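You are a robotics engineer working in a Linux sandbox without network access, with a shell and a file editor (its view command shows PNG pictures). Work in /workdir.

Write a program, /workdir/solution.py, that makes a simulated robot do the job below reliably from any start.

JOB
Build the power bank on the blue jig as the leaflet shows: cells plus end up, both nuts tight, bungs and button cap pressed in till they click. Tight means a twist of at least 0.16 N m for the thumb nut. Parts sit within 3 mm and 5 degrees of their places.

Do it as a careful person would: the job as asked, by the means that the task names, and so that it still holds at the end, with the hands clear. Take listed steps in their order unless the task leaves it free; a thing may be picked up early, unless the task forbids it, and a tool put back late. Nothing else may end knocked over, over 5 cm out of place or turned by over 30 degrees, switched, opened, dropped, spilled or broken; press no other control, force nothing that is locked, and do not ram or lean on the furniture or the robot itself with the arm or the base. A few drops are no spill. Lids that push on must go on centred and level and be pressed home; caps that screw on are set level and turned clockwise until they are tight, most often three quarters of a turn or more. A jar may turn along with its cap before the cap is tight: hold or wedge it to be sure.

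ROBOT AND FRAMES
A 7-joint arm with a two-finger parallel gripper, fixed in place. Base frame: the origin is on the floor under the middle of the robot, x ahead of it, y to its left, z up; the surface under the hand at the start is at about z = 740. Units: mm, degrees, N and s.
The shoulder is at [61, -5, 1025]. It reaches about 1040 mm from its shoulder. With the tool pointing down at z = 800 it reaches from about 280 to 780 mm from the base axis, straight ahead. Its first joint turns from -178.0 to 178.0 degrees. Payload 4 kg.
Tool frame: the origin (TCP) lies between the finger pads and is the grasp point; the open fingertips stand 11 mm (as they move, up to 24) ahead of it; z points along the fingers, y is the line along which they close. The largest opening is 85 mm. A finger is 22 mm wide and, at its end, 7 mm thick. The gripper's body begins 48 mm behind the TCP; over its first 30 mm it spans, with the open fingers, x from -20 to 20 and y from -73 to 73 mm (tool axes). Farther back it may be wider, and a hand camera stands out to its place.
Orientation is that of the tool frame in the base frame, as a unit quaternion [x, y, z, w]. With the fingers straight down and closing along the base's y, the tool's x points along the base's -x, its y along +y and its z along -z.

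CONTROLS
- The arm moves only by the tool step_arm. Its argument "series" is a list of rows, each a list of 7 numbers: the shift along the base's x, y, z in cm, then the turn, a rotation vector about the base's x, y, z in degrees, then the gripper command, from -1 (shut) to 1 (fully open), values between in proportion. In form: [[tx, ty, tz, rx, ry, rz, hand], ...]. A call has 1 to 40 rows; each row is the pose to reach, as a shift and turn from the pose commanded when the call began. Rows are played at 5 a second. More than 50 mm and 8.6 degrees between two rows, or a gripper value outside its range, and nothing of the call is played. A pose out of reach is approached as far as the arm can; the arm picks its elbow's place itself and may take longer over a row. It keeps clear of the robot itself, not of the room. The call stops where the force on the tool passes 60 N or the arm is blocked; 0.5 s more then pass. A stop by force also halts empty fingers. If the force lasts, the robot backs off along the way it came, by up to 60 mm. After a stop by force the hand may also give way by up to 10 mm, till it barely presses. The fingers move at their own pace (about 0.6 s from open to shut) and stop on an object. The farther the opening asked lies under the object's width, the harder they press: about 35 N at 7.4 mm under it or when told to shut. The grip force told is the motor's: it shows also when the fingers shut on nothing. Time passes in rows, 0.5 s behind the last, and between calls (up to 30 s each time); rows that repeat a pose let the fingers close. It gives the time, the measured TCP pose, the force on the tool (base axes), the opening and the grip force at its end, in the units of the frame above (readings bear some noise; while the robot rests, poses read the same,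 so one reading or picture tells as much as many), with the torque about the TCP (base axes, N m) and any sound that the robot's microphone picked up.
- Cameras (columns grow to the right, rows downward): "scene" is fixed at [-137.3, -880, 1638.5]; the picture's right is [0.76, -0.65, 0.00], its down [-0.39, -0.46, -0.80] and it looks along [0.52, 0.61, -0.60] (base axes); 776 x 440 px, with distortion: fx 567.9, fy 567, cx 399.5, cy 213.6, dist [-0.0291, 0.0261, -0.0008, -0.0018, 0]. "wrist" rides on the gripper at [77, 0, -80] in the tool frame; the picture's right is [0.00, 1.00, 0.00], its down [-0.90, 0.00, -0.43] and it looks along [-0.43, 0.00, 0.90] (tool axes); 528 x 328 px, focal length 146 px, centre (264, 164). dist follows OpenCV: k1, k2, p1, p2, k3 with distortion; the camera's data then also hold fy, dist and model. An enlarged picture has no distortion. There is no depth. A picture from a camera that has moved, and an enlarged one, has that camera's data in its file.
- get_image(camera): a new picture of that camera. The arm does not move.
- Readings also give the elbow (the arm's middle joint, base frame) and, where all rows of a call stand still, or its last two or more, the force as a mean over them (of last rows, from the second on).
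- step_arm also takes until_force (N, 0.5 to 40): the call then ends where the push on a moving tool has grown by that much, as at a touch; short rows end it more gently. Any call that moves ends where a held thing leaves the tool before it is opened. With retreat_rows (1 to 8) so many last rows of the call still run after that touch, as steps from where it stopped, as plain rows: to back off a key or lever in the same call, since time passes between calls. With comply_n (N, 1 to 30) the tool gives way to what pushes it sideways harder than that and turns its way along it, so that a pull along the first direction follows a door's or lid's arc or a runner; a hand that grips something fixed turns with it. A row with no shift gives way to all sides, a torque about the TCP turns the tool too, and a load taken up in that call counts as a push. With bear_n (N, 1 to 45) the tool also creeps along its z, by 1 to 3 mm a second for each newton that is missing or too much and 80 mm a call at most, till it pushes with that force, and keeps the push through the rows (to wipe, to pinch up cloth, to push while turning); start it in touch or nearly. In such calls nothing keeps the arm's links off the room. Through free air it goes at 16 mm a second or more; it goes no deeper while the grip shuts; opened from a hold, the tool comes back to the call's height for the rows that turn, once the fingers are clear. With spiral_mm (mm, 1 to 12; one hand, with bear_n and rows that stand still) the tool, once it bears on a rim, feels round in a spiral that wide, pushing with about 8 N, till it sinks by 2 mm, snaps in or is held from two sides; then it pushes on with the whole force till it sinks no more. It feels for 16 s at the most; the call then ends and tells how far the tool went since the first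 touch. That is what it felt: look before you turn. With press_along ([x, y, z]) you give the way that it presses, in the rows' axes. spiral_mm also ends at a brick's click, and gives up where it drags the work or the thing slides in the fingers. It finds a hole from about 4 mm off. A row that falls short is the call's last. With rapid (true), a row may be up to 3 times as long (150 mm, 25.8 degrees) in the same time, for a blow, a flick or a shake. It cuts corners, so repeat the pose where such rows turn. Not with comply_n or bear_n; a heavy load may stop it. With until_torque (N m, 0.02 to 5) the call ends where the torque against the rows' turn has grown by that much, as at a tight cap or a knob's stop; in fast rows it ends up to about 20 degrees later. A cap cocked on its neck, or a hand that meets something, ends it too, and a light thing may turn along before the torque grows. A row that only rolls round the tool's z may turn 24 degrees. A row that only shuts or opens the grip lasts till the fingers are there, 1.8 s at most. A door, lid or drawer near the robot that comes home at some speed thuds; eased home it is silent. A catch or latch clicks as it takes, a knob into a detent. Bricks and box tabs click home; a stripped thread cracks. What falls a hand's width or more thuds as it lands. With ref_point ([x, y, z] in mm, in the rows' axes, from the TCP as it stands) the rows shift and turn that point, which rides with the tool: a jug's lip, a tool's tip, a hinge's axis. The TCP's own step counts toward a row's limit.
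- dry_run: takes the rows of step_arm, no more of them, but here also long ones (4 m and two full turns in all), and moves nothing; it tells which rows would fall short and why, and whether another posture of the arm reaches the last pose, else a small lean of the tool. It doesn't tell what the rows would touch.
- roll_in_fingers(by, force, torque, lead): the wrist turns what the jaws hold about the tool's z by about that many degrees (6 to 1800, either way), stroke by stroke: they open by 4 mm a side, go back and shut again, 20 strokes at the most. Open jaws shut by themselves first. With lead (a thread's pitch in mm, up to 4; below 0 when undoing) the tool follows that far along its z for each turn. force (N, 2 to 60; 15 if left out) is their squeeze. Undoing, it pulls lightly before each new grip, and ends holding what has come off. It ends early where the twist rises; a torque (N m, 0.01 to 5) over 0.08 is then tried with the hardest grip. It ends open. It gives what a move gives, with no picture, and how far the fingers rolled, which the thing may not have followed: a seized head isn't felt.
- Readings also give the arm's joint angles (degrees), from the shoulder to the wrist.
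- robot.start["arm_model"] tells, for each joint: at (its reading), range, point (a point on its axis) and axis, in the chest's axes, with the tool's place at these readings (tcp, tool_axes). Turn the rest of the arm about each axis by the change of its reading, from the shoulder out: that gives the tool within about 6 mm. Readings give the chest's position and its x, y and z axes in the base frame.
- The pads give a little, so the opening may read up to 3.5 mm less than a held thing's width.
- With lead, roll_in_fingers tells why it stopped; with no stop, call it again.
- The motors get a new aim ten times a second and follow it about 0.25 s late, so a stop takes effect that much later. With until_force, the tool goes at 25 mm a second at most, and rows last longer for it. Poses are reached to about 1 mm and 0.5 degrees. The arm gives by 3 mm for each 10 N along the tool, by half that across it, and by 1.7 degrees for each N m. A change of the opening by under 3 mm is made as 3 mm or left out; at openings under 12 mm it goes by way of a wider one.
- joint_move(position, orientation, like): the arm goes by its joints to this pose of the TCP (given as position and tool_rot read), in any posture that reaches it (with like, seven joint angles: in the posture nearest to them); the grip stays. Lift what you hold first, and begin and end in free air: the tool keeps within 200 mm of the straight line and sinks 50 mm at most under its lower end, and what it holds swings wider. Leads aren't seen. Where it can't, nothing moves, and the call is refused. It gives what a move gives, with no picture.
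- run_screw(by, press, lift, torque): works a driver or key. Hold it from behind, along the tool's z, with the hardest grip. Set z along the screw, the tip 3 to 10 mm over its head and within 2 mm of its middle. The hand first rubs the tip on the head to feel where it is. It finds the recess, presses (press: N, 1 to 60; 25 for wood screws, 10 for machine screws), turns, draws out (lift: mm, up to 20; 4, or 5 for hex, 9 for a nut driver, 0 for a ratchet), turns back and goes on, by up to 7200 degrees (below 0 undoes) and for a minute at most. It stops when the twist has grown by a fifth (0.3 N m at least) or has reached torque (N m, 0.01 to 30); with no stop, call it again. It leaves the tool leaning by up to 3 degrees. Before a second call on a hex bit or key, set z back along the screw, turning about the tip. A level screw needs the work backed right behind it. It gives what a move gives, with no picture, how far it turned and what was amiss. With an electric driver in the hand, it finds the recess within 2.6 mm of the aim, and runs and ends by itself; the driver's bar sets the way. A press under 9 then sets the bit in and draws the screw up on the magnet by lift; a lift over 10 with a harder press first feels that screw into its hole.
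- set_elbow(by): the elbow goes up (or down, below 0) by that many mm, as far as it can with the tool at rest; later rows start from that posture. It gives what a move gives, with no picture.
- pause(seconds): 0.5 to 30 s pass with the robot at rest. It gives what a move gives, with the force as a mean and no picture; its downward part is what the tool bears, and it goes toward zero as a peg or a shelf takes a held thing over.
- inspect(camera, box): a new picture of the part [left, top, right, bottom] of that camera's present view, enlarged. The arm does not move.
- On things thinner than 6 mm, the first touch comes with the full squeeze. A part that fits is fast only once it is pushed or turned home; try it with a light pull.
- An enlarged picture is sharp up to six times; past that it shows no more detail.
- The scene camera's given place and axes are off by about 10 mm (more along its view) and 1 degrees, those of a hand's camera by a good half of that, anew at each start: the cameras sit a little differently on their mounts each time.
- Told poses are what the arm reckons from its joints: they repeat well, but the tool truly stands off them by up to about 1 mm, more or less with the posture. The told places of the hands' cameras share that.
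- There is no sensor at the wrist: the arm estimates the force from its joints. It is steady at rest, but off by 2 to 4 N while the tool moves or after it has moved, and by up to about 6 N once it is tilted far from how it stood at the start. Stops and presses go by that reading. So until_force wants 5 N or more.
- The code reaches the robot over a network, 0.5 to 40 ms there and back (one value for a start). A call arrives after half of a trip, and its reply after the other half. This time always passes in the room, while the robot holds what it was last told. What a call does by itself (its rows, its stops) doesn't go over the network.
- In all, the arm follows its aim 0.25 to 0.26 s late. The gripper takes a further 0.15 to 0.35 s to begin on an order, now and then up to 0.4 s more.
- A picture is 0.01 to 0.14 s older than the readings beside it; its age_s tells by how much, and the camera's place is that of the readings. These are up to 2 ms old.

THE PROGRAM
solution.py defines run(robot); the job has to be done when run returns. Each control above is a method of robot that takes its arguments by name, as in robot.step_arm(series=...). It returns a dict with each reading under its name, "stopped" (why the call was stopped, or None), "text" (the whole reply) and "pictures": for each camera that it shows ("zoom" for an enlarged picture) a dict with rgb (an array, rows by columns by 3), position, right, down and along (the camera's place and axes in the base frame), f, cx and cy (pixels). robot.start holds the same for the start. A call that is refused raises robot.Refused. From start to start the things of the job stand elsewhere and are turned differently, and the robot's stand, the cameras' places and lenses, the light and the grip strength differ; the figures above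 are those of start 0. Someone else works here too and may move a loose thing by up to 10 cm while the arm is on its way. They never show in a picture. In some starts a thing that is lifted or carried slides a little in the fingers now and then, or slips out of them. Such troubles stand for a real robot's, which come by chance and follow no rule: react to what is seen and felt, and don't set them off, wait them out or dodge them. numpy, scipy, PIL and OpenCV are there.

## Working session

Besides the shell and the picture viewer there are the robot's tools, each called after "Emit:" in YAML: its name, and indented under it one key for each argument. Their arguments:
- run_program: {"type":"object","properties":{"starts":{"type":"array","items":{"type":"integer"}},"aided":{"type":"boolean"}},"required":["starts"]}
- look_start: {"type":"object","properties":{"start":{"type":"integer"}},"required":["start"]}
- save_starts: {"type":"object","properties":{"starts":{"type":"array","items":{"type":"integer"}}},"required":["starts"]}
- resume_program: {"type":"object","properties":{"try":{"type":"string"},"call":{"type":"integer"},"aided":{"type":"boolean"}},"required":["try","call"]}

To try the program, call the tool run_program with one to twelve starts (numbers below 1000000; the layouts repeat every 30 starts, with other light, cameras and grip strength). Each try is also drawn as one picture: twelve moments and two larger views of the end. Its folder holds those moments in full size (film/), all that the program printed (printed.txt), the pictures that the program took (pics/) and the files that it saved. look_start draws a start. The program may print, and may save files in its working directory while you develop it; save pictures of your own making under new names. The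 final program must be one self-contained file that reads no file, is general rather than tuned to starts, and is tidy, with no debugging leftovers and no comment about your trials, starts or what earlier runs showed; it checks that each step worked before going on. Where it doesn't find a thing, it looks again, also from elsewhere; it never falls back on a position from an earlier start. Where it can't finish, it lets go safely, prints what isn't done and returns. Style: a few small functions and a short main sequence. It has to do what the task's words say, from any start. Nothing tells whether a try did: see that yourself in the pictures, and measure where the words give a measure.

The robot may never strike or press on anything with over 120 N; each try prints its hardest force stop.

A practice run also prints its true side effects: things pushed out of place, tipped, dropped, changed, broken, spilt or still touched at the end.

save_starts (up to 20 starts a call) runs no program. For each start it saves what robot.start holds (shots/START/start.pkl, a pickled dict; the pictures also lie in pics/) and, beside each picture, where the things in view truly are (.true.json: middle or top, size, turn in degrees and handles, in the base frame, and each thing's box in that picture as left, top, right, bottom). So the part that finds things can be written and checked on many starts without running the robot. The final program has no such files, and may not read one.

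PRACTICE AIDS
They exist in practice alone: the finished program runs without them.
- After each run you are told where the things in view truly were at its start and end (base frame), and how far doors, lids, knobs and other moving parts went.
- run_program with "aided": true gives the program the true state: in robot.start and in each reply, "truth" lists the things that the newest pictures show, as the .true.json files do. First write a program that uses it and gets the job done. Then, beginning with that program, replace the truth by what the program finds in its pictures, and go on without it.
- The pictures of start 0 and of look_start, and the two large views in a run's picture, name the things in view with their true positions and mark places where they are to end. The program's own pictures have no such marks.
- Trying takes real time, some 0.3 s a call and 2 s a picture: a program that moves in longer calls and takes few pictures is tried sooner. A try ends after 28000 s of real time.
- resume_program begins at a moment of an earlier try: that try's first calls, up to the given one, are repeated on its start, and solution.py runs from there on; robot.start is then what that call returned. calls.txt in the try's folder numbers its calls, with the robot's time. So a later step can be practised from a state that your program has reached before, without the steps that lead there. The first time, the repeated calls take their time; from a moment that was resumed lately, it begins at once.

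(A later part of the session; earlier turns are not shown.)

```bash
cd /workdir && cat src/25_kinds.py src/30_view.py
```

```text
# ---------------------------------------------------------------- what the things look like

def tinted(hue, least, most=2.0):
    """Rates pixels by their hue and saturation, where the table counts as white."""
    def rate(rgb):
        red, green, blue = cv2.split(rgb)
        strength, shade = cv2.cartToPolar(red - (green + blue) / 2, 0.866 * (green - blue))
        strength /= cv2.max(cv2.max(red, green), blue) + 0.1
        return (np.clip(2 - abs(wrapped(np.degrees(shade) - hue)) / 18, 0, 1)
                * np.clip(np.minimum(strength / least - 0.5, 3 - 2 * strength / most), 0, 1))
    return rate


def dark(rgb):
    return np.clip((0.55 - cv2.max(rgb[..., 0], cv2.max(rgb[..., 1], rgb[..., 2]))) / 0.25, 0, 1)


def pale(rgb):
    return 4 * np.log(rgb[..., 1] + 0.1) - 3 * GREY(rgb)


def circles(diameter, z, *places):
    return [circle(diameter, z, x) for x in places or (0,)]


def both_ends(height, *rings):
    """The rings on top, and the same on the underside."""
    return [*rings, *((points * (1, 1, -1) + (0, 0, height))[::-1] for points in rings)]


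@dataclass(eq=False)
class Kind:
    """A model whose origin is the middle of its underside, with x along its length."""
    name: str
    colour: object                             # rates pixels; None for bare steel
    bodies: list                               # convex bodies that make its silhouette
    marks: list = field(default_factory=list)  # flat outlines, seen where they run anticlockwise
    holes: list = field(default_factory=list)  # marks that are darker within
    extras: list = field(default_factory=list)  # more bodies, that only stand in the way
    count: int = 1
    period: int = 180    # it looks the same after this turn about z; 0 if it is round
    flips: bool = False    # either end may be up
    loose: bool = True
    grip: tuple = (0, 0, 0)  # the width to grip, and from what height to what height

    def __post_init__(self):
        self.corners = np.vstack(self.bodies)
        self.size = np.ptp(self.corners, axis=0).tolist()
        self.middle = (self.corners.min(0) + self.corners.max(0)) / 2

    def twins(self):
        """The turns about its middle that leave it the same."""
        return np.array([frame(self.middle, (0, 0, spin)) @ frame(turn=(flip, 0, 0))
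                         @ frame(-self.middle) for flip in (0, 180)[:1 + self.flips]
                         for spin in range(0, 360, self.period or 15)])

    def rests(self):
        """The ways it can rest on a level floor, each with its period about the vertical."""
        yield np.eye(4), self.period
        lying = 180 if self.flips else 360
        turns = [((90, 0, 0), lying)]
        turns += [((180, 0, 0), self.period)] * (not self.flips)
        turns += [((0, 90, 0), lying)] * bool(self.period)
        for turn, period in turns * (self.loose and self.size[0] < 30):
            points = carry(frame(turn=turn), self.corners)
            middle = carry(frame(turn=turn), self.middle)
            yield frame((-middle[0], -middle[1], -points[:, 2].min()), turn), period


RODS = (-69, 69)
POCKETS = (-52.5, -31.5, -10.5, 10.5, 31.5, 52.5)
SLOTS = (-32, 32)
BLUE, GREY = tinted(219, 0.25), tinted(220, 0.06, 0.22)
SOCKETS = [block(23.5, 15.5, 0, 8, 16, 116.5, -75), block(23.5, 15.5, 0, 8, 16, 116.5, -25),
           drum(16.5, 8, 16, 116.5, 25)]
SLOPE = frame(turn=(120, 0, 0))  # the leaflet leans back; it is known by its blue panel

JIG = Kind("jig", BLUE, [block(210, 85, 0, 0, 12)], loose=False,
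           marks=[circle(7.6, 13.8, x, y) for x in (-96, 96) for y in (-33.5, 33.5)],
           extras=[block(36, 44, 0, 12, 21, x) for x in (-67, 67)])
TRAY = Kind("tray", GREY, [block(300, 206, 0, 0, 8)], period=360, loose=False,
            marks=[body[-28:] for body in SOCKETS],
            holes=[ring(13, 5.6, 0, 16, 116.5, -75), ring(13, 5.6, 0, 16, 116.5, -25),
                   circle(7.4, 16, 116.5, 25)],
            extras=SOCKETS + [drum(4, 8, 13, 60, y) for y in (-75, -25, 25, 75)])
RACK = Kind("rack", GREY, [block(200, 100, 3, 0, 25)], loose=False)
LEAFLET = Kind("leaflet", BLUE, [carry(SLOPE, ring(142.5, 57, 0, 0, 0, 45))], period=360,
               loose=False, extras=[carry(SLOPE, block(420, 30, 0, 0, 40, 118, up))
                                    for up in range(15, 300, 30)])
CRADLE = Kind("cradle", dark, [block(158, 32, 3, 0, 8), block(152, 26, 2, 8, 23)],
              marks=circles(18.9, 23, *POCKETS), extras=[drum(5, 23, 120, x) for x in RODS],
              grip=(26, 9, 23))
CELL = Kind("cell", tinted(258, 0.16), [drum(18.3, 0, 65, bevel=0.4)], count=6, period=0,
            marks=[circle(15.4, 65)], holes=[circle(8, 65)], grip=(18.3, 0, 65))
PILLAR = Kind("pillar", tinted(42, 0.3), [drum(11.6, 0, 46, bevel=0.6)], count=2, period=0,
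              holes=both_ends(46, circle(6, 46)), flips=True, grip=(11.6, 0, 46))
BAR = Kind("contact bar", tinted(3, 0.22), [block(150, 24, 2, 0, 9)],
           marks=circles(6.2, 9, *RODS), grip=(24, 0, 9))
SPACER = Kind("spacer", pale, [drum(11.7, 0, 9, bevel=0.4)], count=2, period=0, flips=True,
              marks=both_ends(9, circle(11, 9)), holes=both_ends(9, circle(6, 9)),
              grip=(11.7, 0, 9))
BOARD = Kind("board", tinted(148, 0.14), [block(150, 24, 1, 0, 1.8)],
             marks=circles(6.1, 1.8, *RODS), extras=[block(90, 18, 0, 1.8, 12)], grip=(24, 0, 1.8))
SLEEVE = Kind("sleeve", tinted(23, 0.3), [block(158, 32, 2.8, 0, 91)], flips=True,
              marks=both_ends(91, ring(154, 28, 1, 91)), grip=(32, 0, 91))
LID = Kind("lid", dark, [block(158, 32, 3, 0, 8)], grip=(32, 0, 8),
           marks=[*circles(6.1, 8, *RODS), circle(7.4, 8), *(ring(13.2, 5.6, 0, 8, x) for x in SLOTS)])
NUT = Kind("thumb nut", None, [drum(22.4, 0, 12, bevel=0.8)], count=2, period=0, flips=True,
           marks=both_ends(12, circle(20.8, 12)), holes=both_ends(12, circle(5.5, 12)),
           grip=(22.4, 0, 12))
CAP = Kind("button cap", tinted(54, 0.3), [drum(14, 6, 16.4, bevel=1.2), drum(6.9, 0, 7)],
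           period=0, grip=(14, 6, 16.4))
BUNG = Kind("bung", BLUE, [block(19, 12, 1.4, 7, 16, bevel=1.4), block(12.5, 5, 0, 0, 8)],
            count=2, grip=(12, 7, 16))


@dataclass(eq=False)
class Thing:
    kind: Kind
    pose: np.ndarray
    score: float = 0.0

    @property
    def middle(self):
        return carry(self.pose, self.kind.middle)

    def solids(self):
        return [carry(self.pose, body) for body in self.kind.bodies + self.kind.extras]


# ---------------------------------------------------------------- the hand camera

MOUNT = np.array([[0, -0.90286, -0.42993, 77], [1, 0, 0, 0],
                  [0, -0.42993, 0.90286, -80], [0, 0, 0, 1]])
FOCAL, PICTURE = 145.6, np.array([528.0, 328.0])
RIM, MARK, HOLE = range(3)


class Camera:
    """The hand camera, with its place on the hand and the colour that it gives the table."""

    def __init__(self, arm):
        self.arm, self.mount, self.white = arm, MOUNT, np.ones(3, np.float32)

    def look(self, point, width):
        """An enlarged picture that is about `width` mm wide at the point."""
        x, y, z = carry(inv(self.arm.pose @ self.mount), point)
        half = PICTURE / 2 * np.clip(width * FOCAL / z / PICTURE[0], 1 / 7, 1)
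        middle = np.clip(PICTURE / 2 + FOCAL * np.array([x, y]) / z, half, PICTURE - half)
        box = np.r_[middle - half, middle + half].tolist()
        reply = self.arm.robot.inspect(camera="wrist", box=box)
        return View(self, reply["pictures"]["zoom"])

    def station(self, point, distance, turned=0, lean=0):
        """A tool pose within reach that has the point in clear view from that distance."""
        poses = []
        for more in (0, 10, -10, 20, -20, 30, 40, 50):
            pose = tool_pose(point, bearing(point) + turned, lean)
            outward = frame(turn=(0, 0, bearing(point)))[:3, 1]
            pose = nudged(pose, turn=-more * outward) @ frame((-70, 0, 80 - distance))
            poses.append((strain(pose) + abs(more) / 100, pose))
        return min(poses, key=lambda pair: pair[0])[1]


class View:
    """A picture with the pose of the tool that took it."""

    def __init__(self, camera, picture):
        self.camera, self.opening, self.tones = camera, camera.arm.opening, {}
        self.focal, self.centre = picture["f"], np.array([picture["cx"], picture["cy"]]) - 0.5
        self.rgb = cv2.GaussianBlur(picture["rgb"].astype(np.float32), (0, 0), 0.8)
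        axes = np.array([picture["right"], picture["down"], picture["along"]]).T
        self.tool = frame(camera.arm.pose[:3, 3],
                          Rotation.from_matrix(axes @ MOUNT[:3, :3].T).as_rotvec(degrees=True))

    @property
    def eye(self):
        return self.tool @ self.camera.mount

    def project(self, points):
        seen = carry(inv(self.eye), points)
        return seen[..., :2] / np.maximum(seen[..., 2:], 1) * self.focal + self.centre

    def scale(self, point):
        """Pixels to the mm at a point."""
        return self.focal / max(carry(inv(self.eye), point)[2], 1)

    def shows(self, points, margin=3):
        """Which of the points are in the picture and not behind the hand."""
        pixels = self.project(points)
        eye = self.camera.mount[:3, 3]
        rays = carry(inv(self.tool), points)[:, None, None] - eye
        cuts = (hand_boxes(self.opening)[:9] - eye) / np.where(abs(rays) < 1e-6, 1e-6, rays)
        enter, leave = cuts.min(2).max(2), cuts.max(2).min(2)
        hidden = ((enter < leave) & (enter > 0) & (enter < 0.97)).any(1)
        return (pixels > margin).all(1) & (pixels < PICTURE - 1 - margin).all(1) & ~hidden

    def tone(self, kind):
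        """How much each pixel has the colour of this kind."""
        if kind.colour not in self.tones:
            self.tones[kind.colour] = kind.colour(self.rgb / self.camera.white)
        return self.tones[kind.colour]

    def outline(self, kind, pose, count):
        """Points on the model's edges, their normals in the picture, and the sorts of edge."""
        loops, rims, eye = [], len(kind.bodies), carry(inv(pose), self.eye[:3, 3])
        for k, points in enumerate(kind.bodies + kind.marks + kind.holes):
            pixels = self.project(carry(pose, points)).astype(np.float32)
            facing = np.cross(points[7] - points[0], points[14] - points[7])
            if k < rims or angle(facing, eye - points[0]) < 72:
                hull = cv2.convexHull(pixels, returnPoints=False)[:, 0]
                hull = np.r_[hull, hull[0]]
                steps = np.diff(pixels[hull], axis=0)
                sides = np.maximum(norm(steps, axis=1), 1e-6)
                sort = RIM if k < rims else MARK if k < rims + len(kind.marks) else HOLE
                loops.append((points[hull], pixels[hull[1:]], sides,
                              steps[:, ::-1] * (1, -1) / sides[:, None], sort))
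        gap = sum(loop[2].sum() for loop in loops) / count
        found = []
        for k, (points, _, sides, normals, sort) in enumerate(loops):
            ends = np.r_[0, np.cumsum(sides)]
            number = max(int(ends[-1] / gap * (2 if sort == HOLE else 1)), 6)
            along = (np.arange(number) + 0.5) * ends[-1] / number
            side = np.searchsorted(ends, along) - 1
            share = ((along - ends[side]) / sides[side])[:, None]
            spots = points[side] * (1 - share) + points[side + 1] * share
            keep = np.ones(number, bool)
            for _, corners, _, outward, _ in (loops[:k] + loops[k + 1:rims]) * (sort == RIM):
                offsets = self.project(carry(pose, spots))[:, None] - corners
                keep &= (offsets * outward).sum(2).max(1) > -0.5
            found.append((spots[keep], normals[side][keep], np.full(keep.sum(), sort)))
        return [np.concatenate(column) for column in zip(*found)]

    def edges(self, kind, pose, reach):
        """Pairs points of the model with the picture's edges up to `reach` pixels from them."""
        points, normals, sort = self.outline(kind, pose, 160)
        seen = self.shows(carry(pose, points))
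        points, normals, sort = points[seen], normals[seen], sort[seen]
        pixels = self.project(carry(pose, points))
        if not len(points):
            return points, pixels, normals, np.zeros(0)
        offsets = np.arange(-int(2 * reach) - 5, int(2 * reach) + 6) / 2
        line = (pixels[:, None] + offsets[:, None] * normals[:, None]).astype(np.float32)
        colours = sample(self.rgb, line)
        slope = norm(colours[:, 5:-3] - colours[:, 3:-5], axis=2)
        weight = slope / (slope + 0.05 * colours[:, 4:-4].mean(2) + 2)
        aside = (normals[:, None, ::-1] * (0.75, -0.75)).astype(np.float32)
        across = norm(sample(self.rgb, line + aside) - sample(self.rgb, line - aside), axis=2)
        weight /= 1 + (across[:, 4:-4] / (slope + 1e-3)) ** 2
        weight[sort == HOLE] *= (colours[:, 5:-3] > colours[:, 3:-5]).mean(2)[sort == HOLE]
        if kind.colour:
            tone = sample(self.tone(kind), line)
            weight[sort == RIM] *= np.clip(2 * (tone[:, :-8] - tone[:, 8:]), 0.25, 1)[sort == RIM]
        offsets = offsets[5:-5]
        before, peak, after = slope[:, :-2], slope[:, 1:-1], slope[:, 2:]
        weight = weight[:, 1:-1] * ((peak >= before) & (peak > after))
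        best = np.arange(len(points)), np.argmax(
            weight * np.sqrt(peak) * np.exp(-(offsets / reach) ** 2), axis=1)
        fine = (before - after)[best] / np.minimum((before - 2 * peak + after)[best], -1e-6)
        pixels += (offsets[best[1]] + np.clip(fine, -1, 1) / 4)[:, None] * normals
        return points, pixels, normals, weight[best]

    def evidence(self, kind, shrink):
        """For 16 ways of the normal, maps of the edges of each sort."""
        def small(picture):
            return cv2.resize(picture, None, fx=shrink, fy=shrink, interpolation=cv2.INTER_AREA)

        def slopes(picture):
            return [cv2.Sobel(picture, -1, x, 1 - x) / 8 for x in (1, 0)]

        rgb = small(self.rgb)
        across, down = slopes(rgb / (cv2.blur(rgb.mean(2), (3, 3))[..., None] + 40)
                              * np.float32(0.25) + np.log(rgb + 20) * np.float32(0.75))
        xx, xy, yy = (across * across).sum(2), (across * down).sum(2), (down * down).sum(2)
        strength = np.sqrt(xx + yy)
        tone = slopes(small(self.tone(kind))) if kind.colour else None
        maps = np.zeros((3, 16, *strength.shape), np.float32)
        for way in range(16):
            c, s = np.float32(np.cos(way * np.pi / 8)), np.float32(np.sin(way * np.pi / 8))
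            share = (c * c * xx + 2 * c * s * xy + s * s * yy) / (xx + yy + 1e-9)
            edge = share ** 3 * strength / (strength + 0.06)
            gate = np.clip(-6 * (c * tone[0] + s * tone[1]), 0.25, 1) if tone else 1
            rising = c * across[..., 1] + s * down[..., 1] > 0
            for sort, layer in ((RIM, edge * gate), (MARK, edge), (HOLE, edge * rising)):
                maps[sort, way] = cv2.GaussianBlur(layer, (3, 3), 0)
        return np.pad(maps, ((0, 0), (0, 0), (1, 1), (1, 1)), constant_values=0.12)


def sample(picture, places):
    return cv2.remap(picture, places, None, cv2.INTER_LINEAR, borderMode=cv2.BORDER_REPLICATE)
```

```bash
cd /workdir && cat src/40_find.py src/50_bench.py src/60_plan.py
```

```text
# ---------------------------------------------------------------- finding and measuring things

RESTING = (20, 20, 1.0, 0.5, 0.5, 20)  # how far a pose may be off: shifts, then turns
TIPPED = (20, 20, 5, 20, 20, 20)


def adjust(kind, views, place, slack, reaches):
    """Finds the numbers for which the pose `place(numbers)` best fits the pictures' edges."""
    numbers, firmness = np.zeros(len(slack)), np.diag(1 / np.square(slack))
    for reach in reaches:
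        pairs = [(view, *view.edges(kind, place(numbers), reach)) for view in views]

        def misses(values):
            pose = place(values)
            return np.concatenate([((view.project(carry(pose, points)) - pixels) * normals).sum(1)
                                   for view, points, pixels, normals, _ in pairs])

        weight = np.concatenate([pair[-1] for pair in pairs]) ** 2
        miss = misses(numbers)
        slope = np.array([misses(numbers + 0.01 * unit) - miss for unit in np.eye(len(slack))]) * 100
        change = np.zeros(len(slack))
        for _ in range(5):
            trust = weight / (1 + (3 * (miss + change @ slope) / reach) ** 2) / reach
            change = -np.linalg.solve(slope * trust @ slope.T + firmness,
                                      slope @ (trust * miss) + firmness @ numbers)
        numbers = numbers + change
    return place(numbers)


def rate(kind, pose, views):
    """How well the pictures bear out the model's outline on all of its sides, from 0 to 1."""
    borne, wanted = np.zeros(8), np.zeros(8)
    for view in views:
        reach = max(1.5, 0.6 * view.scale(pose[:3, 3]))
        points, pixels, normals, weight = view.edges(kind, pose, reach)
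        miss = ((view.project(carry(pose, points)) - pixels) * normals).sum(1)
        sides = np.cos(np.radians(heading(normals)[:, None] - np.arange(0, 360, 45))).clip(0) ** 4
        borne += weight * np.exp(-(miss / reach) ** 2) @ sides
        wanted += sides.sum(0)
    return np.exp(np.log(borne / (wanted + 1) + 0.04).mean())


def fit(thing, views, slack=RESTING, off=2.0, axes=np.eye(3)):
    """The thing moved onto its edges from up to `off` mm away; the slack is along `axes`."""
    kind, pivot = thing.kind, thing.pose @ frame(thing.kind.middle)

    def place(numbers):
        return nudged(pivot, axes @ numbers[:3], axes @ numbers[3:]) @ frame(-kind.middle)

    widest = max(2.5, off * max(view.scale(thing.middle) for view in views))
    pose = adjust(kind, views, place, slack, np.geomspace(widest, max(1.5, widest / 6), 5))
    return Thing(kind, pose, rate(kind, pose, views))


def scan(kind, views, poses, shifts, step):
    """Scores every pose at every shift, coarsely."""
    middle = carry(poses[0], kind.middle)
    scores = np.zeros((len(poses), len(shifts)))
    for view in views:
        shrink = min(1.0, 1.2 / step / view.scale(middle))
        maps = view.evidence(kind, shrink)
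        moves = view.project(middle + shifts) - view.project(middle)
        for score, pose in zip(scores, poses):
            points, normals, sort = view.outline(kind, pose, 48)
            at = np.rint((view.project(carry(pose, points)) + moves[:, None] + 0.5) * shrink + 0.5)
            at = np.clip(at, 0, np.array(maps.shape[:1:-1]) - 1).astype(int)
            way = np.rint(heading(normals) / 22.5).astype(int) % 16
            score += np.sqrt(maps[sort, way, at[..., 1], at[..., 0]]).mean(1) / len(views)
    return scores ** 2


def search(kind, views, spot, span, floors, tries=3):
    """The likeliest way for a thing of this kind to rest within `span` mm of the spot."""
    step, poses = span / 10, []
    for rest, period in kind.rests():
        length = np.ptp(carry(rest, kind.corners), axis=0)[:2].max()
        yaws = np.linspace(0, period, int(np.radians(period) * length / step / 3.5) + 1, False)
        poses += [frame((*spot[:2], floors[0]), (0, 0, yaw)) @ rest for yaw in yaws]
    grid = np.linspace(-span, span, 21)
    shifts = np.array(list(product(np.subtract(floors, floors[0]), grid, grid)))[:, ::-1]
    scores = scan(kind, views, poses, shifts, step).reshape(len(poses), len(floors), -1)
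    tops, picks = scores.max(2), []
    for k, level in zip(*np.unravel_index(np.argsort(-tops, axis=None), tops.shape)):
        pose = nudged(poses[k], shifts[level * scores.shape[2] + scores[k, level].argmax()])
        if len(picks) == tries * len(floors) or tops[k, level] < 0.7 * tops.max():
            break
        if all(level != other or norm(turn_between(pose, near)) > 25 for other, near in picks):
            picks.append((level, pose))
    return max((fit(Thing(kind, pose), views, off=1.5 * step) for _, pose in picks),
               key=lambda thing: thing.score)


def hints(kind, view, z, known):
    """How much each pixel suggests a thing of this kind that isn't known yet."""
    if kind.colour in (None, pale):
        size = int(26 * view.focal / (view.eye[2, 3] - z)) | 1
        light, window = np.log(view.rgb[..., 1] + 20), np.ones((size, size), np.uint8)
        picture = 3 * (cv2.morphologyEx(light, cv2.MORPH_CLOSE, window)
                       - cv2.morphologyEx(light, cv2.MORPH_OPEN, window))
    else:
        picture = view.tone(kind).copy()
    for thing in known:
        solids = thing.solids()
        for solid in solids[thing.kind in (TRAY, RACK) and kind.loose:]:
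            pixels = cv2.convexHull(view.project(solid).clip(-9999, 9999).astype(np.int32))
            cv2.fillConvexPoly(picture, pixels, 0)
            cv2.polylines(picture, [pixels], True, 0, 5)
    return np.minimum(picture, 1)


def spots(kind, views, area, z, known):
    """Places in the area (least and greatest x, y) where such a thing may be, the likeliest first."""
    corner, size = area[0], ((area[1] - area[0]) / 2).astype(int)
    total, cover = np.zeros((2, size[1], size[0]), np.float32)
    for view in views:
        lens = np.array([[view.focal, 0, view.centre[0]], [0, view.focal, view.centre[1]], [0, 0, 1]])
        warp = lens @ inv(view.eye)[:3] @ [[2, 0, corner[0]], [0, 2, corner[1]], [0, 0, z], [0, 0, 1]]
        picture = hints(kind, view, z, known)
        for layer, source in ((total, picture), (cover, np.ones_like(picture))):
            layer += cv2.warpPerspective(source, warp, tuple(map(int, size)),
                                         flags=cv2.INTER_LINEAR | cv2.WARP_INVERSE_MAP)
    radius = max(kind.size[:2]) / 4
    heat = cv2.GaussianBlur(total / np.maximum(cover, 1), (0, 0), radius * 0.6)
    least = 0.02 * kind.size[1] / kind.size[0]
    while heat.max() > max(least, 0):
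        _, top, _, at = cv2.minMaxLoc(heat)
        least = max(least, top * 0.08)
        cv2.circle(heat, at, int(radius * 1.5) + 2, 0, -1)
        yield np.r_[corner + 2 * np.array(at), z]


def calibrate(camera, jig, views):
    """Corrects the camera's place on the hand from several views of the jig."""
    def place(numbers):
        camera.mount = MOUNT @ frame(numbers[4:7], numbers[7:])
        return frame(jig.pose[:3, 3] + numbers[:3], UP * (heading(jig.pose[:3, 0]) + numbers[3]))

    slack = (20, 20, 20, 5, 8, 8, 8, 1, 1, 1)
    pose = adjust(JIG, views, place, slack, (40, 30, 20, 12, 8, 5, 3, 2, 1.5, 1.5))
    return Thing(JIG, pose, rate(JIG, pose, views))


# ---------------------------------------------------------------- the bench

TABLE = np.array([(-345.0, -615.0), (440.0, 615.0)])  # its corners, from the jig that is fixed on it
TALLEST = 135.0


class Relief:
    """The height of the table, the walls and some solids, each grown by a margin."""

    def __init__(self, bench, solids, margin):
        self.corner = bench.area[0] - 200
        self.heights = np.full(np.ptp(TABLE, axis=0).astype(int) + 210, bench.table, np.float32)
        self.heights[-10:] = self.heights[:, -10:] = bench.table + 2000
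        for solid in sorted(solids, key=lambda solid: solid[:, 2].max()):
            outline = np.rint(16 * (solid[:, :2] - self.corner)[:, ::-1]).astype(np.int32)
            cv2.fillConvexPoly(self.heights, cv2.convexHull(outline), solid[:, 2].max(), shift=4)
        window = cv2.getStructuringElement(cv2.MORPH_ELLIPSE, (2 * margin + 1,) * 2)
        self.heights = cv2.dilate(self.heights, window)

    def depth(self, points):
        """How far each point lies under the surface."""
        at = (points[:, :2] - self.corner + 0.5).astype(int).clip(0, np.array(self.heights.shape) - 1)
        return self.heights[at[:, 0], at[:, 1]] - points[:, 2]


class Bench:
    """What is known of the table and the things on it."""

    def __init__(self, arm):
        self.arm, self.camera = arm, Camera(arm)
        self.table, self.things, self.jig, self.area = 740.0, [], None, None

    def others(self, thing=None):
        return [other for other in self.things if other is not thing]

    def relief(self, margin, without=None, more=()):
        solids = [solid for thing in self.others(without) for solid in thing.solids()]
        return Relief(self, solids + list(more), margin)

    def travel(self, goal, load=np.zeros((0, 3)), opening=None):
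        """Goes to a pose with the hand, and the load's points in it, passing above everything."""
        points = np.vstack([hand_points(int(self.arm.asked)), load])
        hang = max(-(points @ pose[2, :3]).min() for pose in (self.arm.aim, goal))
        self.arm.travel(goal, self.table + TALLEST + 15 + hang, opening)

    def glance(self, point, distance, width, turned=0, lean=0):
        """A picture of a point from as near to that distance as the things around it allow."""
        pose = self.camera.station(point, distance, turned, lean)
        if self.things:
            relief = self.relief(12)
            for farther in range(0, 200, 20):
                pose = self.camera.station(point, distance + farther, turned, lean)
                if relief.depth(carry(pose, hand_points(int(WIDEST)))).max() < -20:
                    break
            else:
                pose = self.camera.station(point, distance + 100, 0, 35)
        self.travel(pose)
        return self.camera.look(point, width)

    def find_jig(self):
        """Finds the jig, and with it the table and the camera's true place on the hand."""
        for y in (0, 250, -250):
            spot = np.array([550, y, self.table])
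            view = self.glance(spot, 380, 800)
            self.camera.white = np.median(view.rgb[:200].reshape(-1, 3), axis=0)
            area = spot[:2] + np.array([(-250, -400), (200, 400)])
            found = [search(JIG, [view], at, 50, [self.table])
                     for at in islice(spots(JIG, [view], area, self.table + 12, []), 4)]
            jig = max(found, key=lambda thing: thing.score, default=None)
            if jig and jig.score > 0.3:
                views = [self.glance(jig.middle, 235, width, turned, lean) for turned, lean, width
                         in ((0, 28, 300), (100, 10, 420), (-100, 10, 420), (0, -15, 300))]
                self.jig = calibrate(self.camera, jig, views + [view])
                if self.jig.score > 0.4:
                    self.table, self.things = self.jig.pose[2, 3], [self.jig]
                    self.area = self.jig.middle[:2] + TABLE
                    return
        raise Trouble("the jig was not found")

    def survey(self, lean=0):
        """Pictures of the whole table."""
        places = [self.jig.pose[:3, 3] + (x, y, 0) for k, y in enumerate(range(-460, 461, 230))
                  for x in (-190, 30, 250)[::(-1) ** k]]
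        return [self.glance(place, 370, 470, -bearing(place), lean) for place in places]

    def floors(self, kind, spot, ground):
        """The heights at which a thing near this spot could rest."""
        near = spot * (1, 1, 0) + circle(kind.size[1] + 20, 0)
        levels = [0] * bool(ground.depth(near).min() < self.table + 4 or kind in (CELL, PILLAR))
        if kind.loose and ground.depth(near).max() > self.table + 4:
            levels += [8, 16] if kind in (BAR, BOARD, LID) else [8]
        return self.table + np.array(levels or [0])

    def discover(self, kind, views, without=None):
        """Things of this kind that the pictures seem to show and that are new, the best first."""
        known, ground, found = self.others(without), self.relief(0, without), []
        limit = 24 if kind.colour in (None, pale) else 2 * kind.count + 2
        for spot in islice(spots(kind, views, self.area, self.table + kind.middle[2] + 3, known), limit):
            near = [view for view in views if view.shows(spot[None], -0.2 * kind.size[0])[0]]
            if near:
                found.append(search(kind, near, spot, 8 + 0.18 * max(kind.size),
                                    self.floors(kind, spot, ground), tries=2))
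        distinct = []
        for thing in sorted(found, key=lambda thing: -thing.score):
            if ground.depth(thing.middle[None])[0] < 3 and all(
                    norm((thing.middle - other.middle)[:2]) > 0.9 * kind.size[1] for other in distinct):
                distinct.append(thing)
        return distinct

    def take_stock(self):
        views = self.survey()
        self.camera.white = np.median([view.rgb[::8, ::8] for view in views], axis=(0, 1, 2))
        for kind in (LEAFLET, TRAY, RACK, SLEEVE, BAR, BOARD, CRADLE, LID, CELL, PILLAR, BUNG, CAP,
                     NUT, SPACER):
            self.things += [thing for thing in self.discover(kind, views)[:kind.count]
                            if thing.score > 0.2]

    def examine(self, thing):
        """Looks at a thing from two sides and measures how it rests; the score tells if it does."""
        kind, size = thing.kind, max(thing.kind.size)
        views = [self.glance(thing.middle, 170 + 0.4 * size, 70 + 1.3 * size, turned, 20)
                 for turned in (-50, 50)]
        floors = self.floors(kind, thing.middle, self.relief(0, thing))
        best = search(kind, views, thing.middle, 7 + 0.05 * size, floors, tries=4)
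        tipped = fit(best, views, TIPPED, 3)
        tipped = fit(tipped, views, TIPPED, 2)
        return tipped if tipped.score > best.score + 0.04 else best

    def free_spot(self, thing):
        """The middle of a clear patch of table that the arm reaches well."""
        relief = self.relief(0, thing)
        room = cv2.distanceTransform((relief.heights < self.table + 1).astype(np.uint8), cv2.DIST_L2, 5)
        places = np.dstack(np.indices(room.shape)) + relief.corner
        worth = (np.minimum(room, 70 + thing.kind.size[0] / 2)
                 - 0.3 * abs(norm(places - SHOULDER[:2], axis=2) - 430)
                 - 0.03 * norm(places - self.jig.middle[:2], axis=2))
        on_table = ((places > self.area[0] + 90) & (places < self.area[1] - 150)).all(2)
        return np.r_[places[on_table][worth[on_table].argmax()], self.table]


# ---------------------------------------------------------------- choosing a grip

@dataclass
class Plan:
    cost: float
    width: float
    play: float        # how much wider than the part the fingers open
    grasp: np.ndarray  # the tool as it takes the part
    held: np.ndarray   # the part in the tool frame
    goal: np.ndarray   # where the part is to go
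    drop: float        # how far above that the fingers have to let go


def pinches(kind, moving_only):
    """Ways to pinch a part: a frame at the top of the line of contact with y across the part,
    the width there, the line's length, how far beside the line a pad still holds, and a cost."""
    width, low, high = kind.grip
    if kind.size[0] > 100:
        return [(frame((x, 0, high)), width, high - low, 1, abs(x) / 40) for x in (0, 19, 45)]
    ways = [(frame((0, 0, high)), width, high - low, 1.5 if kind.period else -1, 0)]
    if kind.period:
        ways.append((frame((0, 0, high), (0, 0, 90)), kind.size[0], high - low, 3, 0.5))
    if moving_only and kind.size[2] < 30:
        ways.append((frame(kind.middle, (90, 0, 0)) @ frame((0, 0, 2)), kind.size[2], 4, 1.5, 1.5))
    return ways


def holds(width, length, beside, slants):
    """Poses of the tool relative to a pinch's frame, each with a cost, the cheapest first."""
    line, found = np.linspace(0, length, 40), []
    for slant, aside, back in product(slants, (0, 2, -2, 4, -4, 6, -6, 8, -8),
                                      (17, 14, 11, 9.5, 8, 7, 6, 5, 4, 3)):
        across = aside - line * np.sin(np.radians(slant))
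        behind = back - line * np.cos(np.radians(slant))
        inside = np.minimum(11 - abs(across), np.minimum(behind, 36 - behind)) + beside
        firmness = min(1, np.clip(inside / 4, 0, 1).mean() * max(1, length / 13))
        if firmness > 0.15:
            found.append((4 * (1 - firmness) + abs(slant) / 25 + abs(aside) / 8 + back / 200,
                          slant, (-aside, 0, back - fingertips(width))))
    for cost, slant, place in sorted(found):
        yield cost, tool_pose((0, 0, 0), 0, slant) @ frame(place)


def easiest(tools, extra, width, reliefs, drop, most):
    """Of these tool poses the one with most room, if it costs under `most`: its cost, its index,
    the fingers' play, and how far it has to stay up."""
    load, lean = strain(tools), np.degrees(np.arccos(np.clip(-tools[:, 2, 2], -1, 1)))
    costs = extra + 2 * load + lean / 40 + 3 * abs(tools[:, 2, 1]) + abs(twist(tools)) / 400
    costs[(load >= 1) | (lean > 62) | (abs(tools[:, 2, 1]) > 0.6)] = np.inf
    best = None
    for k, play in product(np.argsort(costs)[:24], (11, 6)):
        cost = costs[k] + (11 - play) / 5
        if cost < most:
            points = hand_points(width, width + play)
            if reliefs[0].depth(carry(tools[k], points[:900:3])).max() > drop:
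                continue
            points = carry(tools[k], points)
            rise = max(0, reliefs[0].depth(points).max() + 0.7)
            cost += rise / 6 + np.mean(reliefs[1].depth(points + rise * UP) > 0) * 12
            if rise <= drop and cost < most:
                most, best = cost, (cost, k, play, rise)
    return best


def plan(bench, thing, goals, steepest, drop, moving_only=False):
    """The best way to take a thing so that it can be let go at one of the goals, or None."""
    kind, twins = thing.kind, thing.kind.twins()
    extras = thing.solids()[len(kind.bodies):]
    slim = [carry(thing.pose, body * (1 - 5 / np.r_[kind.size[:2], np.inf])) for body in kind.bodies]
    there = bench.relief(1, thing), bench.relief(6, thing)
    here = bench.relief(1, thing, slim + extras), there[1]
    ends = np.array([goal @ twin for goal in goals for twin in twins])
    slants = [slant for slant in (*range(-170, 180, 10), -45, 45, -135, 135) if abs(slant) <= steepest]
    best = Plan(30, *[None] * 6)
    for pinch, width, length, beside, fee in pinches(kind, moving_only):
        rolls = (0, 9, -9, 17, -17, 25, -25) if kind in (SLEEVE, CRADLE) else (0,)
        starts = np.array([thing.pose @ twin @ pinch @ frame((0, 0, -6), (roll, 0, 0))
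                           @ frame((0, 0, 6)) @ inv(pinch) for roll in rolls for twin in twins])
        fees = np.repeat(np.abs(rolls) / 5, len(twins))
        for cost, hold in holds(width, length, beside, slants):
            cost, tool = cost + fee, pinch @ hold
            if cost > best.cost - 0.2:
                break
            take = easiest(starts @ tool, fees, width, here, 0, best.cost - cost)
            leave = take and easiest(ends @ tool, 0, width, there, drop, best.cost - cost - take[0])
            if leave:
                best = Plan(cost + take[0] + leave[0], width, (take[2], leave[2]),
                            starts[take[1]] @ tool, inv(tool), ends[leave[1]], leave[3])
    return best if best.width else None
```

```bash
cd /workdir && cat off.py t_disc.py devlog.py ed.py build.py ml.py tr.py solution.py; ls runs | head -40; ls runs/011_start0 shots/0 shots/0/pics
```

```text
"""Offline helpers: rebuild views from a logged run."""
import glob,types,numpy as np,cv2
from devlog import load
from ml import sheet
import core as C
def replay(d):
    L=load(d); robot=types.SimpleNamespace(start=L[0][2]); arm=C.Arm(robot); cam=C.Camera(arm); out={}
    for i,(n,kw,r) in enumerate(L):
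        if 'position' in r: arm.note(r)
        if 'zoom' in r['pictures'] and kw.get('camera')=='wrist': out[i]=C.View(cam,r['pictures']['zoom']); out[i].i=i; out[i].raw=r['pictures']['zoom']['rgb']
    return cam,out
def survey(s):
    cam,v=replay(glob.glob(f'/workdir/runs/01[12]_start{s}')[0]); v=list(v.values()); return cam,v[:15],v[15:]
X,Y=np.mgrid[1000:150:-1,780:-700:-1]
def ortho(views,z=745):
    P=np.dstack([X,Y,np.full(X.shape,z)]); best=np.full(X.shape,9.); out=np.zeros(X.shape+(3,),np.uint8)
    for v in views:
        p=v.project(P).astype(np.float32); d=(abs(p-(264,164))/(264,164)).max(2); m=(d<best)&(d<1); best[m]=d[m]
        out[m]=cv2.remap(v.raw,p[...,0],p[...,1],cv2.INTER_LINEAR)[m]
    return out
def draw(v,things,crop=None):
    im=v.raw.copy()
    for t in things:
        if (C.carry(C.inv(v.eye),t.middle)[2]<20): continue
        P,n,rim=v.outline(t.kind,t.pose,90); P=C.carry(t.pose,P)
        for p in v.project(P[v.shows(P)]): cv2.circle(im,tuple((p*16).astype(int)),6,(255,0,255),-1,cv2.LINE_AA,4)
    if crop:
        c=v.project(things[0].middle); im=cv2.getRectSubPix(im,(crop,crop*328//528),tuple(map(float,c)))
    return im
def desc(t): 
    m=t.middle; return f"{t.kind.name[-6:]}({m[0]:.1f},{m[1]:.1f},{m[2]:.1f}) yaw{C.heading(t.pose[:3,0]):.1f} tilt{C.angle(t.pose[:3,2],C.UP):.0f} s{t.score:.2f}"
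def calibrated(s):
    cam,vs,cs=survey(s)
    cam.white=np.median(np.vstack([v.rgb[::8,::8].reshape(-1,3) for v in vs]),0).astype(np.float32)
    p=next(C.spots(C.JIG,vs,np.array([(400,-300),(700,400)]),750,[])); jig=C.search(C.JIG,[v for v in vs if v.shows(p[None],-30)[0]],p,40,[740])
    near=[v for v in vs if v.shows(jig.middle[None],-30)[0]]
    jig=C.calibrate(cam,jig,cs+near)
    return cam,vs,cs,jig
def bench_of(s):
    cam,vs,cs,jig=calibrated(s); b=C.Bench(cam.arm); b.camera=cam; jig.pose[2,3]=740; b.jig=jig; b.things=[jig]; b.area=jig.middle[:2]+C.TABLE
    return b,vs
KINDS={k.name:k for k in vars(C).values() if isinstance(k,C.Kind)}
def known(s):
    import pickle
    b,vs=bench_of(s); b.things=[C.Thing(KINDS[n],p,sc) for n,p,sc in pickle.load(open(f'/tmp/things{s}.pkl','rb'))]; b.jig=b.things[0]; return b,vs
from off import *
from tr import truth
import time,sys,pickle
from numpy.linalg import norm
NAMES={'cradle':'cell cradle','cell':'round cell','pillar':'brass pillar','contact bar':'contact bar','spacer':'nylon spacer','board':'booster board','sleeve':'case sleeve','lid':'port lid','thumb nut':'thumb nut'}
def one(s):
    cv2.setNumThreads(1)
    t0=time.time(); b,vs=bench_of(s); known=b.things; o=f'{s}:'; T=truth(s)
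    for k in (C.LEAFLET,C.TRAY,C.RACK,C.SLEEVE,C.BAR,C.BOARD,C.CRADLE,C.LID,C.CELL,C.PILLAR,C.BUNG,C.CAP,C.NUT,C.SPACER):
        f=b.discover(k,vs); known+=f[:k.count]
        o+=f" {k.name.split()[-1][:4]} {f[min(k.count,len(f))-1].score*100 if f else 0:.0f}/{f[k.count].score*100 if len(f)>k.count else 0:.0f}"
        if len(f)<k.count: o+='MISSING'
        for t in T:
            if t['name']==NAMES.get(k.name):
                d=min([norm((g.middle-t['centre'])[:2]) for g in f[:k.count]]+[999])
                if d>3: o+=f'[ERR{d:.0f}]'
        if k.count==1 and k is not C.CAP or k in (C.CELL,C.PILLAR):
            for g in f[:k.count]:
                if g.pose[2,2]<.99: o+='[TILT]'
    ims=[]; pickle.dump([(t.kind.name,t.pose,t.score) for t in known],open(f'/tmp/things{s}.pkl','wb'))
    for t in known[-7:]:
        v=min(vs,key=lambda v:np.abs((v.project(t.middle)-(264,164))/(264,164)).max())
        im=cv2.resize(v.raw,None,fx=3,fy=3,interpolation=cv2.INTER_CUBIC)
        P=C.carry(t.pose,v.outline(t.kind,t.pose,40)[0])
        for p in v.project(P)*3+1: cv2.circle(im,tuple((p*16).astype(int)),8,(255,0,255),-1,cv2.LINE_AA,4)
        ims.append(cv2.getRectSubPix(im,(120,120),tuple(map(float,v.project(t.middle)*3))))
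    return o+f' {time.time()-t0:.0f}s',np.hstack(ims)
if __name__=='__main__':
    from multiprocessing import Pool
    S=[int(a) for a in sys.argv[1:]] or [s for s in range(20) if s not in (1,15,18,19)]
    R=Pool(2).map(one,S,1)
    for o,_ in R: print(o)
    I=[r[1] for r in R]; I+=[I[0]*0]*(len(I)%2)
    cv2.imwrite('/tmp/m.png',np.vstack([np.hstack([a,np.zeros((120,10,3),np.uint8),b]) for a,b in zip(I[::2],I[1::2])])[...,::-1])
"""Development wrapper: records every call and reply."""
import pickle, os, time, numpy as np
class Logged:
    def __init__(self, robot):
        self._r=robot; self.start=robot.start; self.Refused=robot.Refused; self.log=[('start',{},robot.start)]; self.t0=time.time()
    def __getattr__(self,name):
        f=getattr(self._r,name)
        def call(**kw):
            r=f(**kw); self.log.append((name,kw,r)); return r
        return call
    def save(self):
        import cv2
        out=[]
        for n,kw,r in self.log:
            r=dict(r); r['pictures']={k:{**v,'rgb':cv2.imencode('.png',v['rgb'])[1]} for k,v in r.get('pictures',{}).items()}
            out.append((n,kw,r))
        pickle.dump(out,open('log.pkl','wb'))
        print('real time',round(time.time()-self.t0),'calls',len(out),'pics',sum(len(r['pictures']) for _,_,r in out))
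def load(d):
    import cv2
    L=pickle.load(open(d+'/log.pkl','rb'))
    for n,kw,r in L:
        for v in r['pictures'].values(): v['rgb']=cv2.imdecode(v['rgb'],1)
    return L
def sub(f,*pairs):
    f='/workdir/src/'+f if '/' not in f else f
    s=open(f).read()
    for a,b in zip(pairs[::2],pairs[1::2]):
        assert a in s,(f,a); s=s.replace(a,b)
    open(f,'w').write(s)
def between(f,a,b,new):
    f='/workdir/src/'+f if '/' not in f else f
    s=open(f).read(); i=s.index(a); j=s.index(b,i) if b else len(s)
    open(f,'w').write(s[:i]+new+s[j:])
"""Concatenates src/*.py into core.py (development module)."""
import glob
src=''.join(open(f).read() for f in sorted(glob.glob('/workdir/src/*.py')))
open('/workdir/core.py','w').write(src.rstrip()+'\n')
print(len(src.splitlines()),'lines')
import sys,cv2,numpy as np
from devlog import load
def sheet(ims,labels,out,cols=3,scale=1.0):
    w,h=int(528*scale),int(328*scale); rows=(len(ims)+cols-1)//cols
    M=np.zeros((rows*h,cols*w,3),np.uint8)
    for k,(im,l) in enumerate(zip(ims,labels)):
        im=cv2.resize(np.ascontiguousarray(im),(w,h),interpolation=cv2.INTER_AREA if scale<1 else cv2.INTER_CUBIC); cv2.putText(im,str(l),(3,14),0,.5,(255,0,255),1)
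        M[k//cols*h:(k//cols+1)*h,k%cols*w:(k%cols+1)*w]=im
    cv2.imwrite(out,M[...,::-1])
if __name__=='__main__':
    L=load(sys.argv[1]); idx=[int(i) for i in sys.argv[4:]]
    sheet([list(L[i][2]['pictures'].values())[0]['rgb'] for i in idx],idx,'/tmp/m.png',int(sys.argv[2]),float(sys.argv[3]))
import json,numpy as np
def truth(s):
    seen={}
    for c in ['scene','wrist']:
        for th in json.load(open(f'shots/{s}/pics/000_{c}.true.json'))['things']: seen[(th['name'],tuple(th['centre']))]=th
    return [seen[k] for k in sorted(seen)]
if __name__=='__main__':
  for s in range(20):
    o=[]
    for t in truth(s):
        x,y,z=t['centre']; r=np.hypot(x-61,y); az=np.degrees(np.arctan2(y,x-61))
        if r>715 or t['tilt'] or t['name']=='booster board' or r<330:
            o.append(f"{t['name'].split()[1]}({x:.0f},{y:.0f}) r{r:.0f}"+(f" rel{(t['yaw']-az+90)%180-90:.0f}" if t['size'][0]>100 else '')+(f" TILT{t['tilt']}" if t['tilt'] else ''))
    print(s,'; '.join(o))
import sys,os,time
sys.path.insert(0,'/workdir')
from devlog import Logged
from core import *
def run(robot):
    r=Logged(robot)
    try:
        arm=Arm(r); cam=Camera(arm); arm.unwind()
        for k,y in enumerate(np.linspace(-480,560,5)):
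            for x in (335,555,775)[::(1,-1)[k%2]]:
                p=np.array([x,y,740.]); T=cam.station(p,370,-bearing(p))
                arm.travel(T,900)
                cam.look(p,470)
                e=norm(shift_between(T,arm.pose))
                if e>1.5: print('off',p,e,strain(T),arm.reply['joint angles'])
        p=np.array([546,4,752.])
        for turned,lean,w in ((0,25,300),(110,0,420),(-110,0,420),(0,-15,300)):
            T=cam.station(p,240,turned,lean); arm.travel(T,900); cam.look(p,w)
    finally: r.save()
002_start0
003_start0
004_start0
005_start0
006_start0
008_start0
009_start0
010_start0
011_start0
011_start1
011_start2
011_start3
011_start4
011_start5
011_start6
011_start7
011_start8
011_start9
012_start10
012_start11
012_start12
012_start13
012_start14
012_start15
012_start16
012_start17
012_start18
012_start19
runs/011_start0:
calls.txt
film
film.png
log.pkl
pics
printed.txt
solution.py

shots/0:
pics
start.pkl

shots/0/pics:
000_scene.json
000_scene.png
000_scene.true.json
000_wrist.json
000_wrist.png
000_wrist.true.json
```

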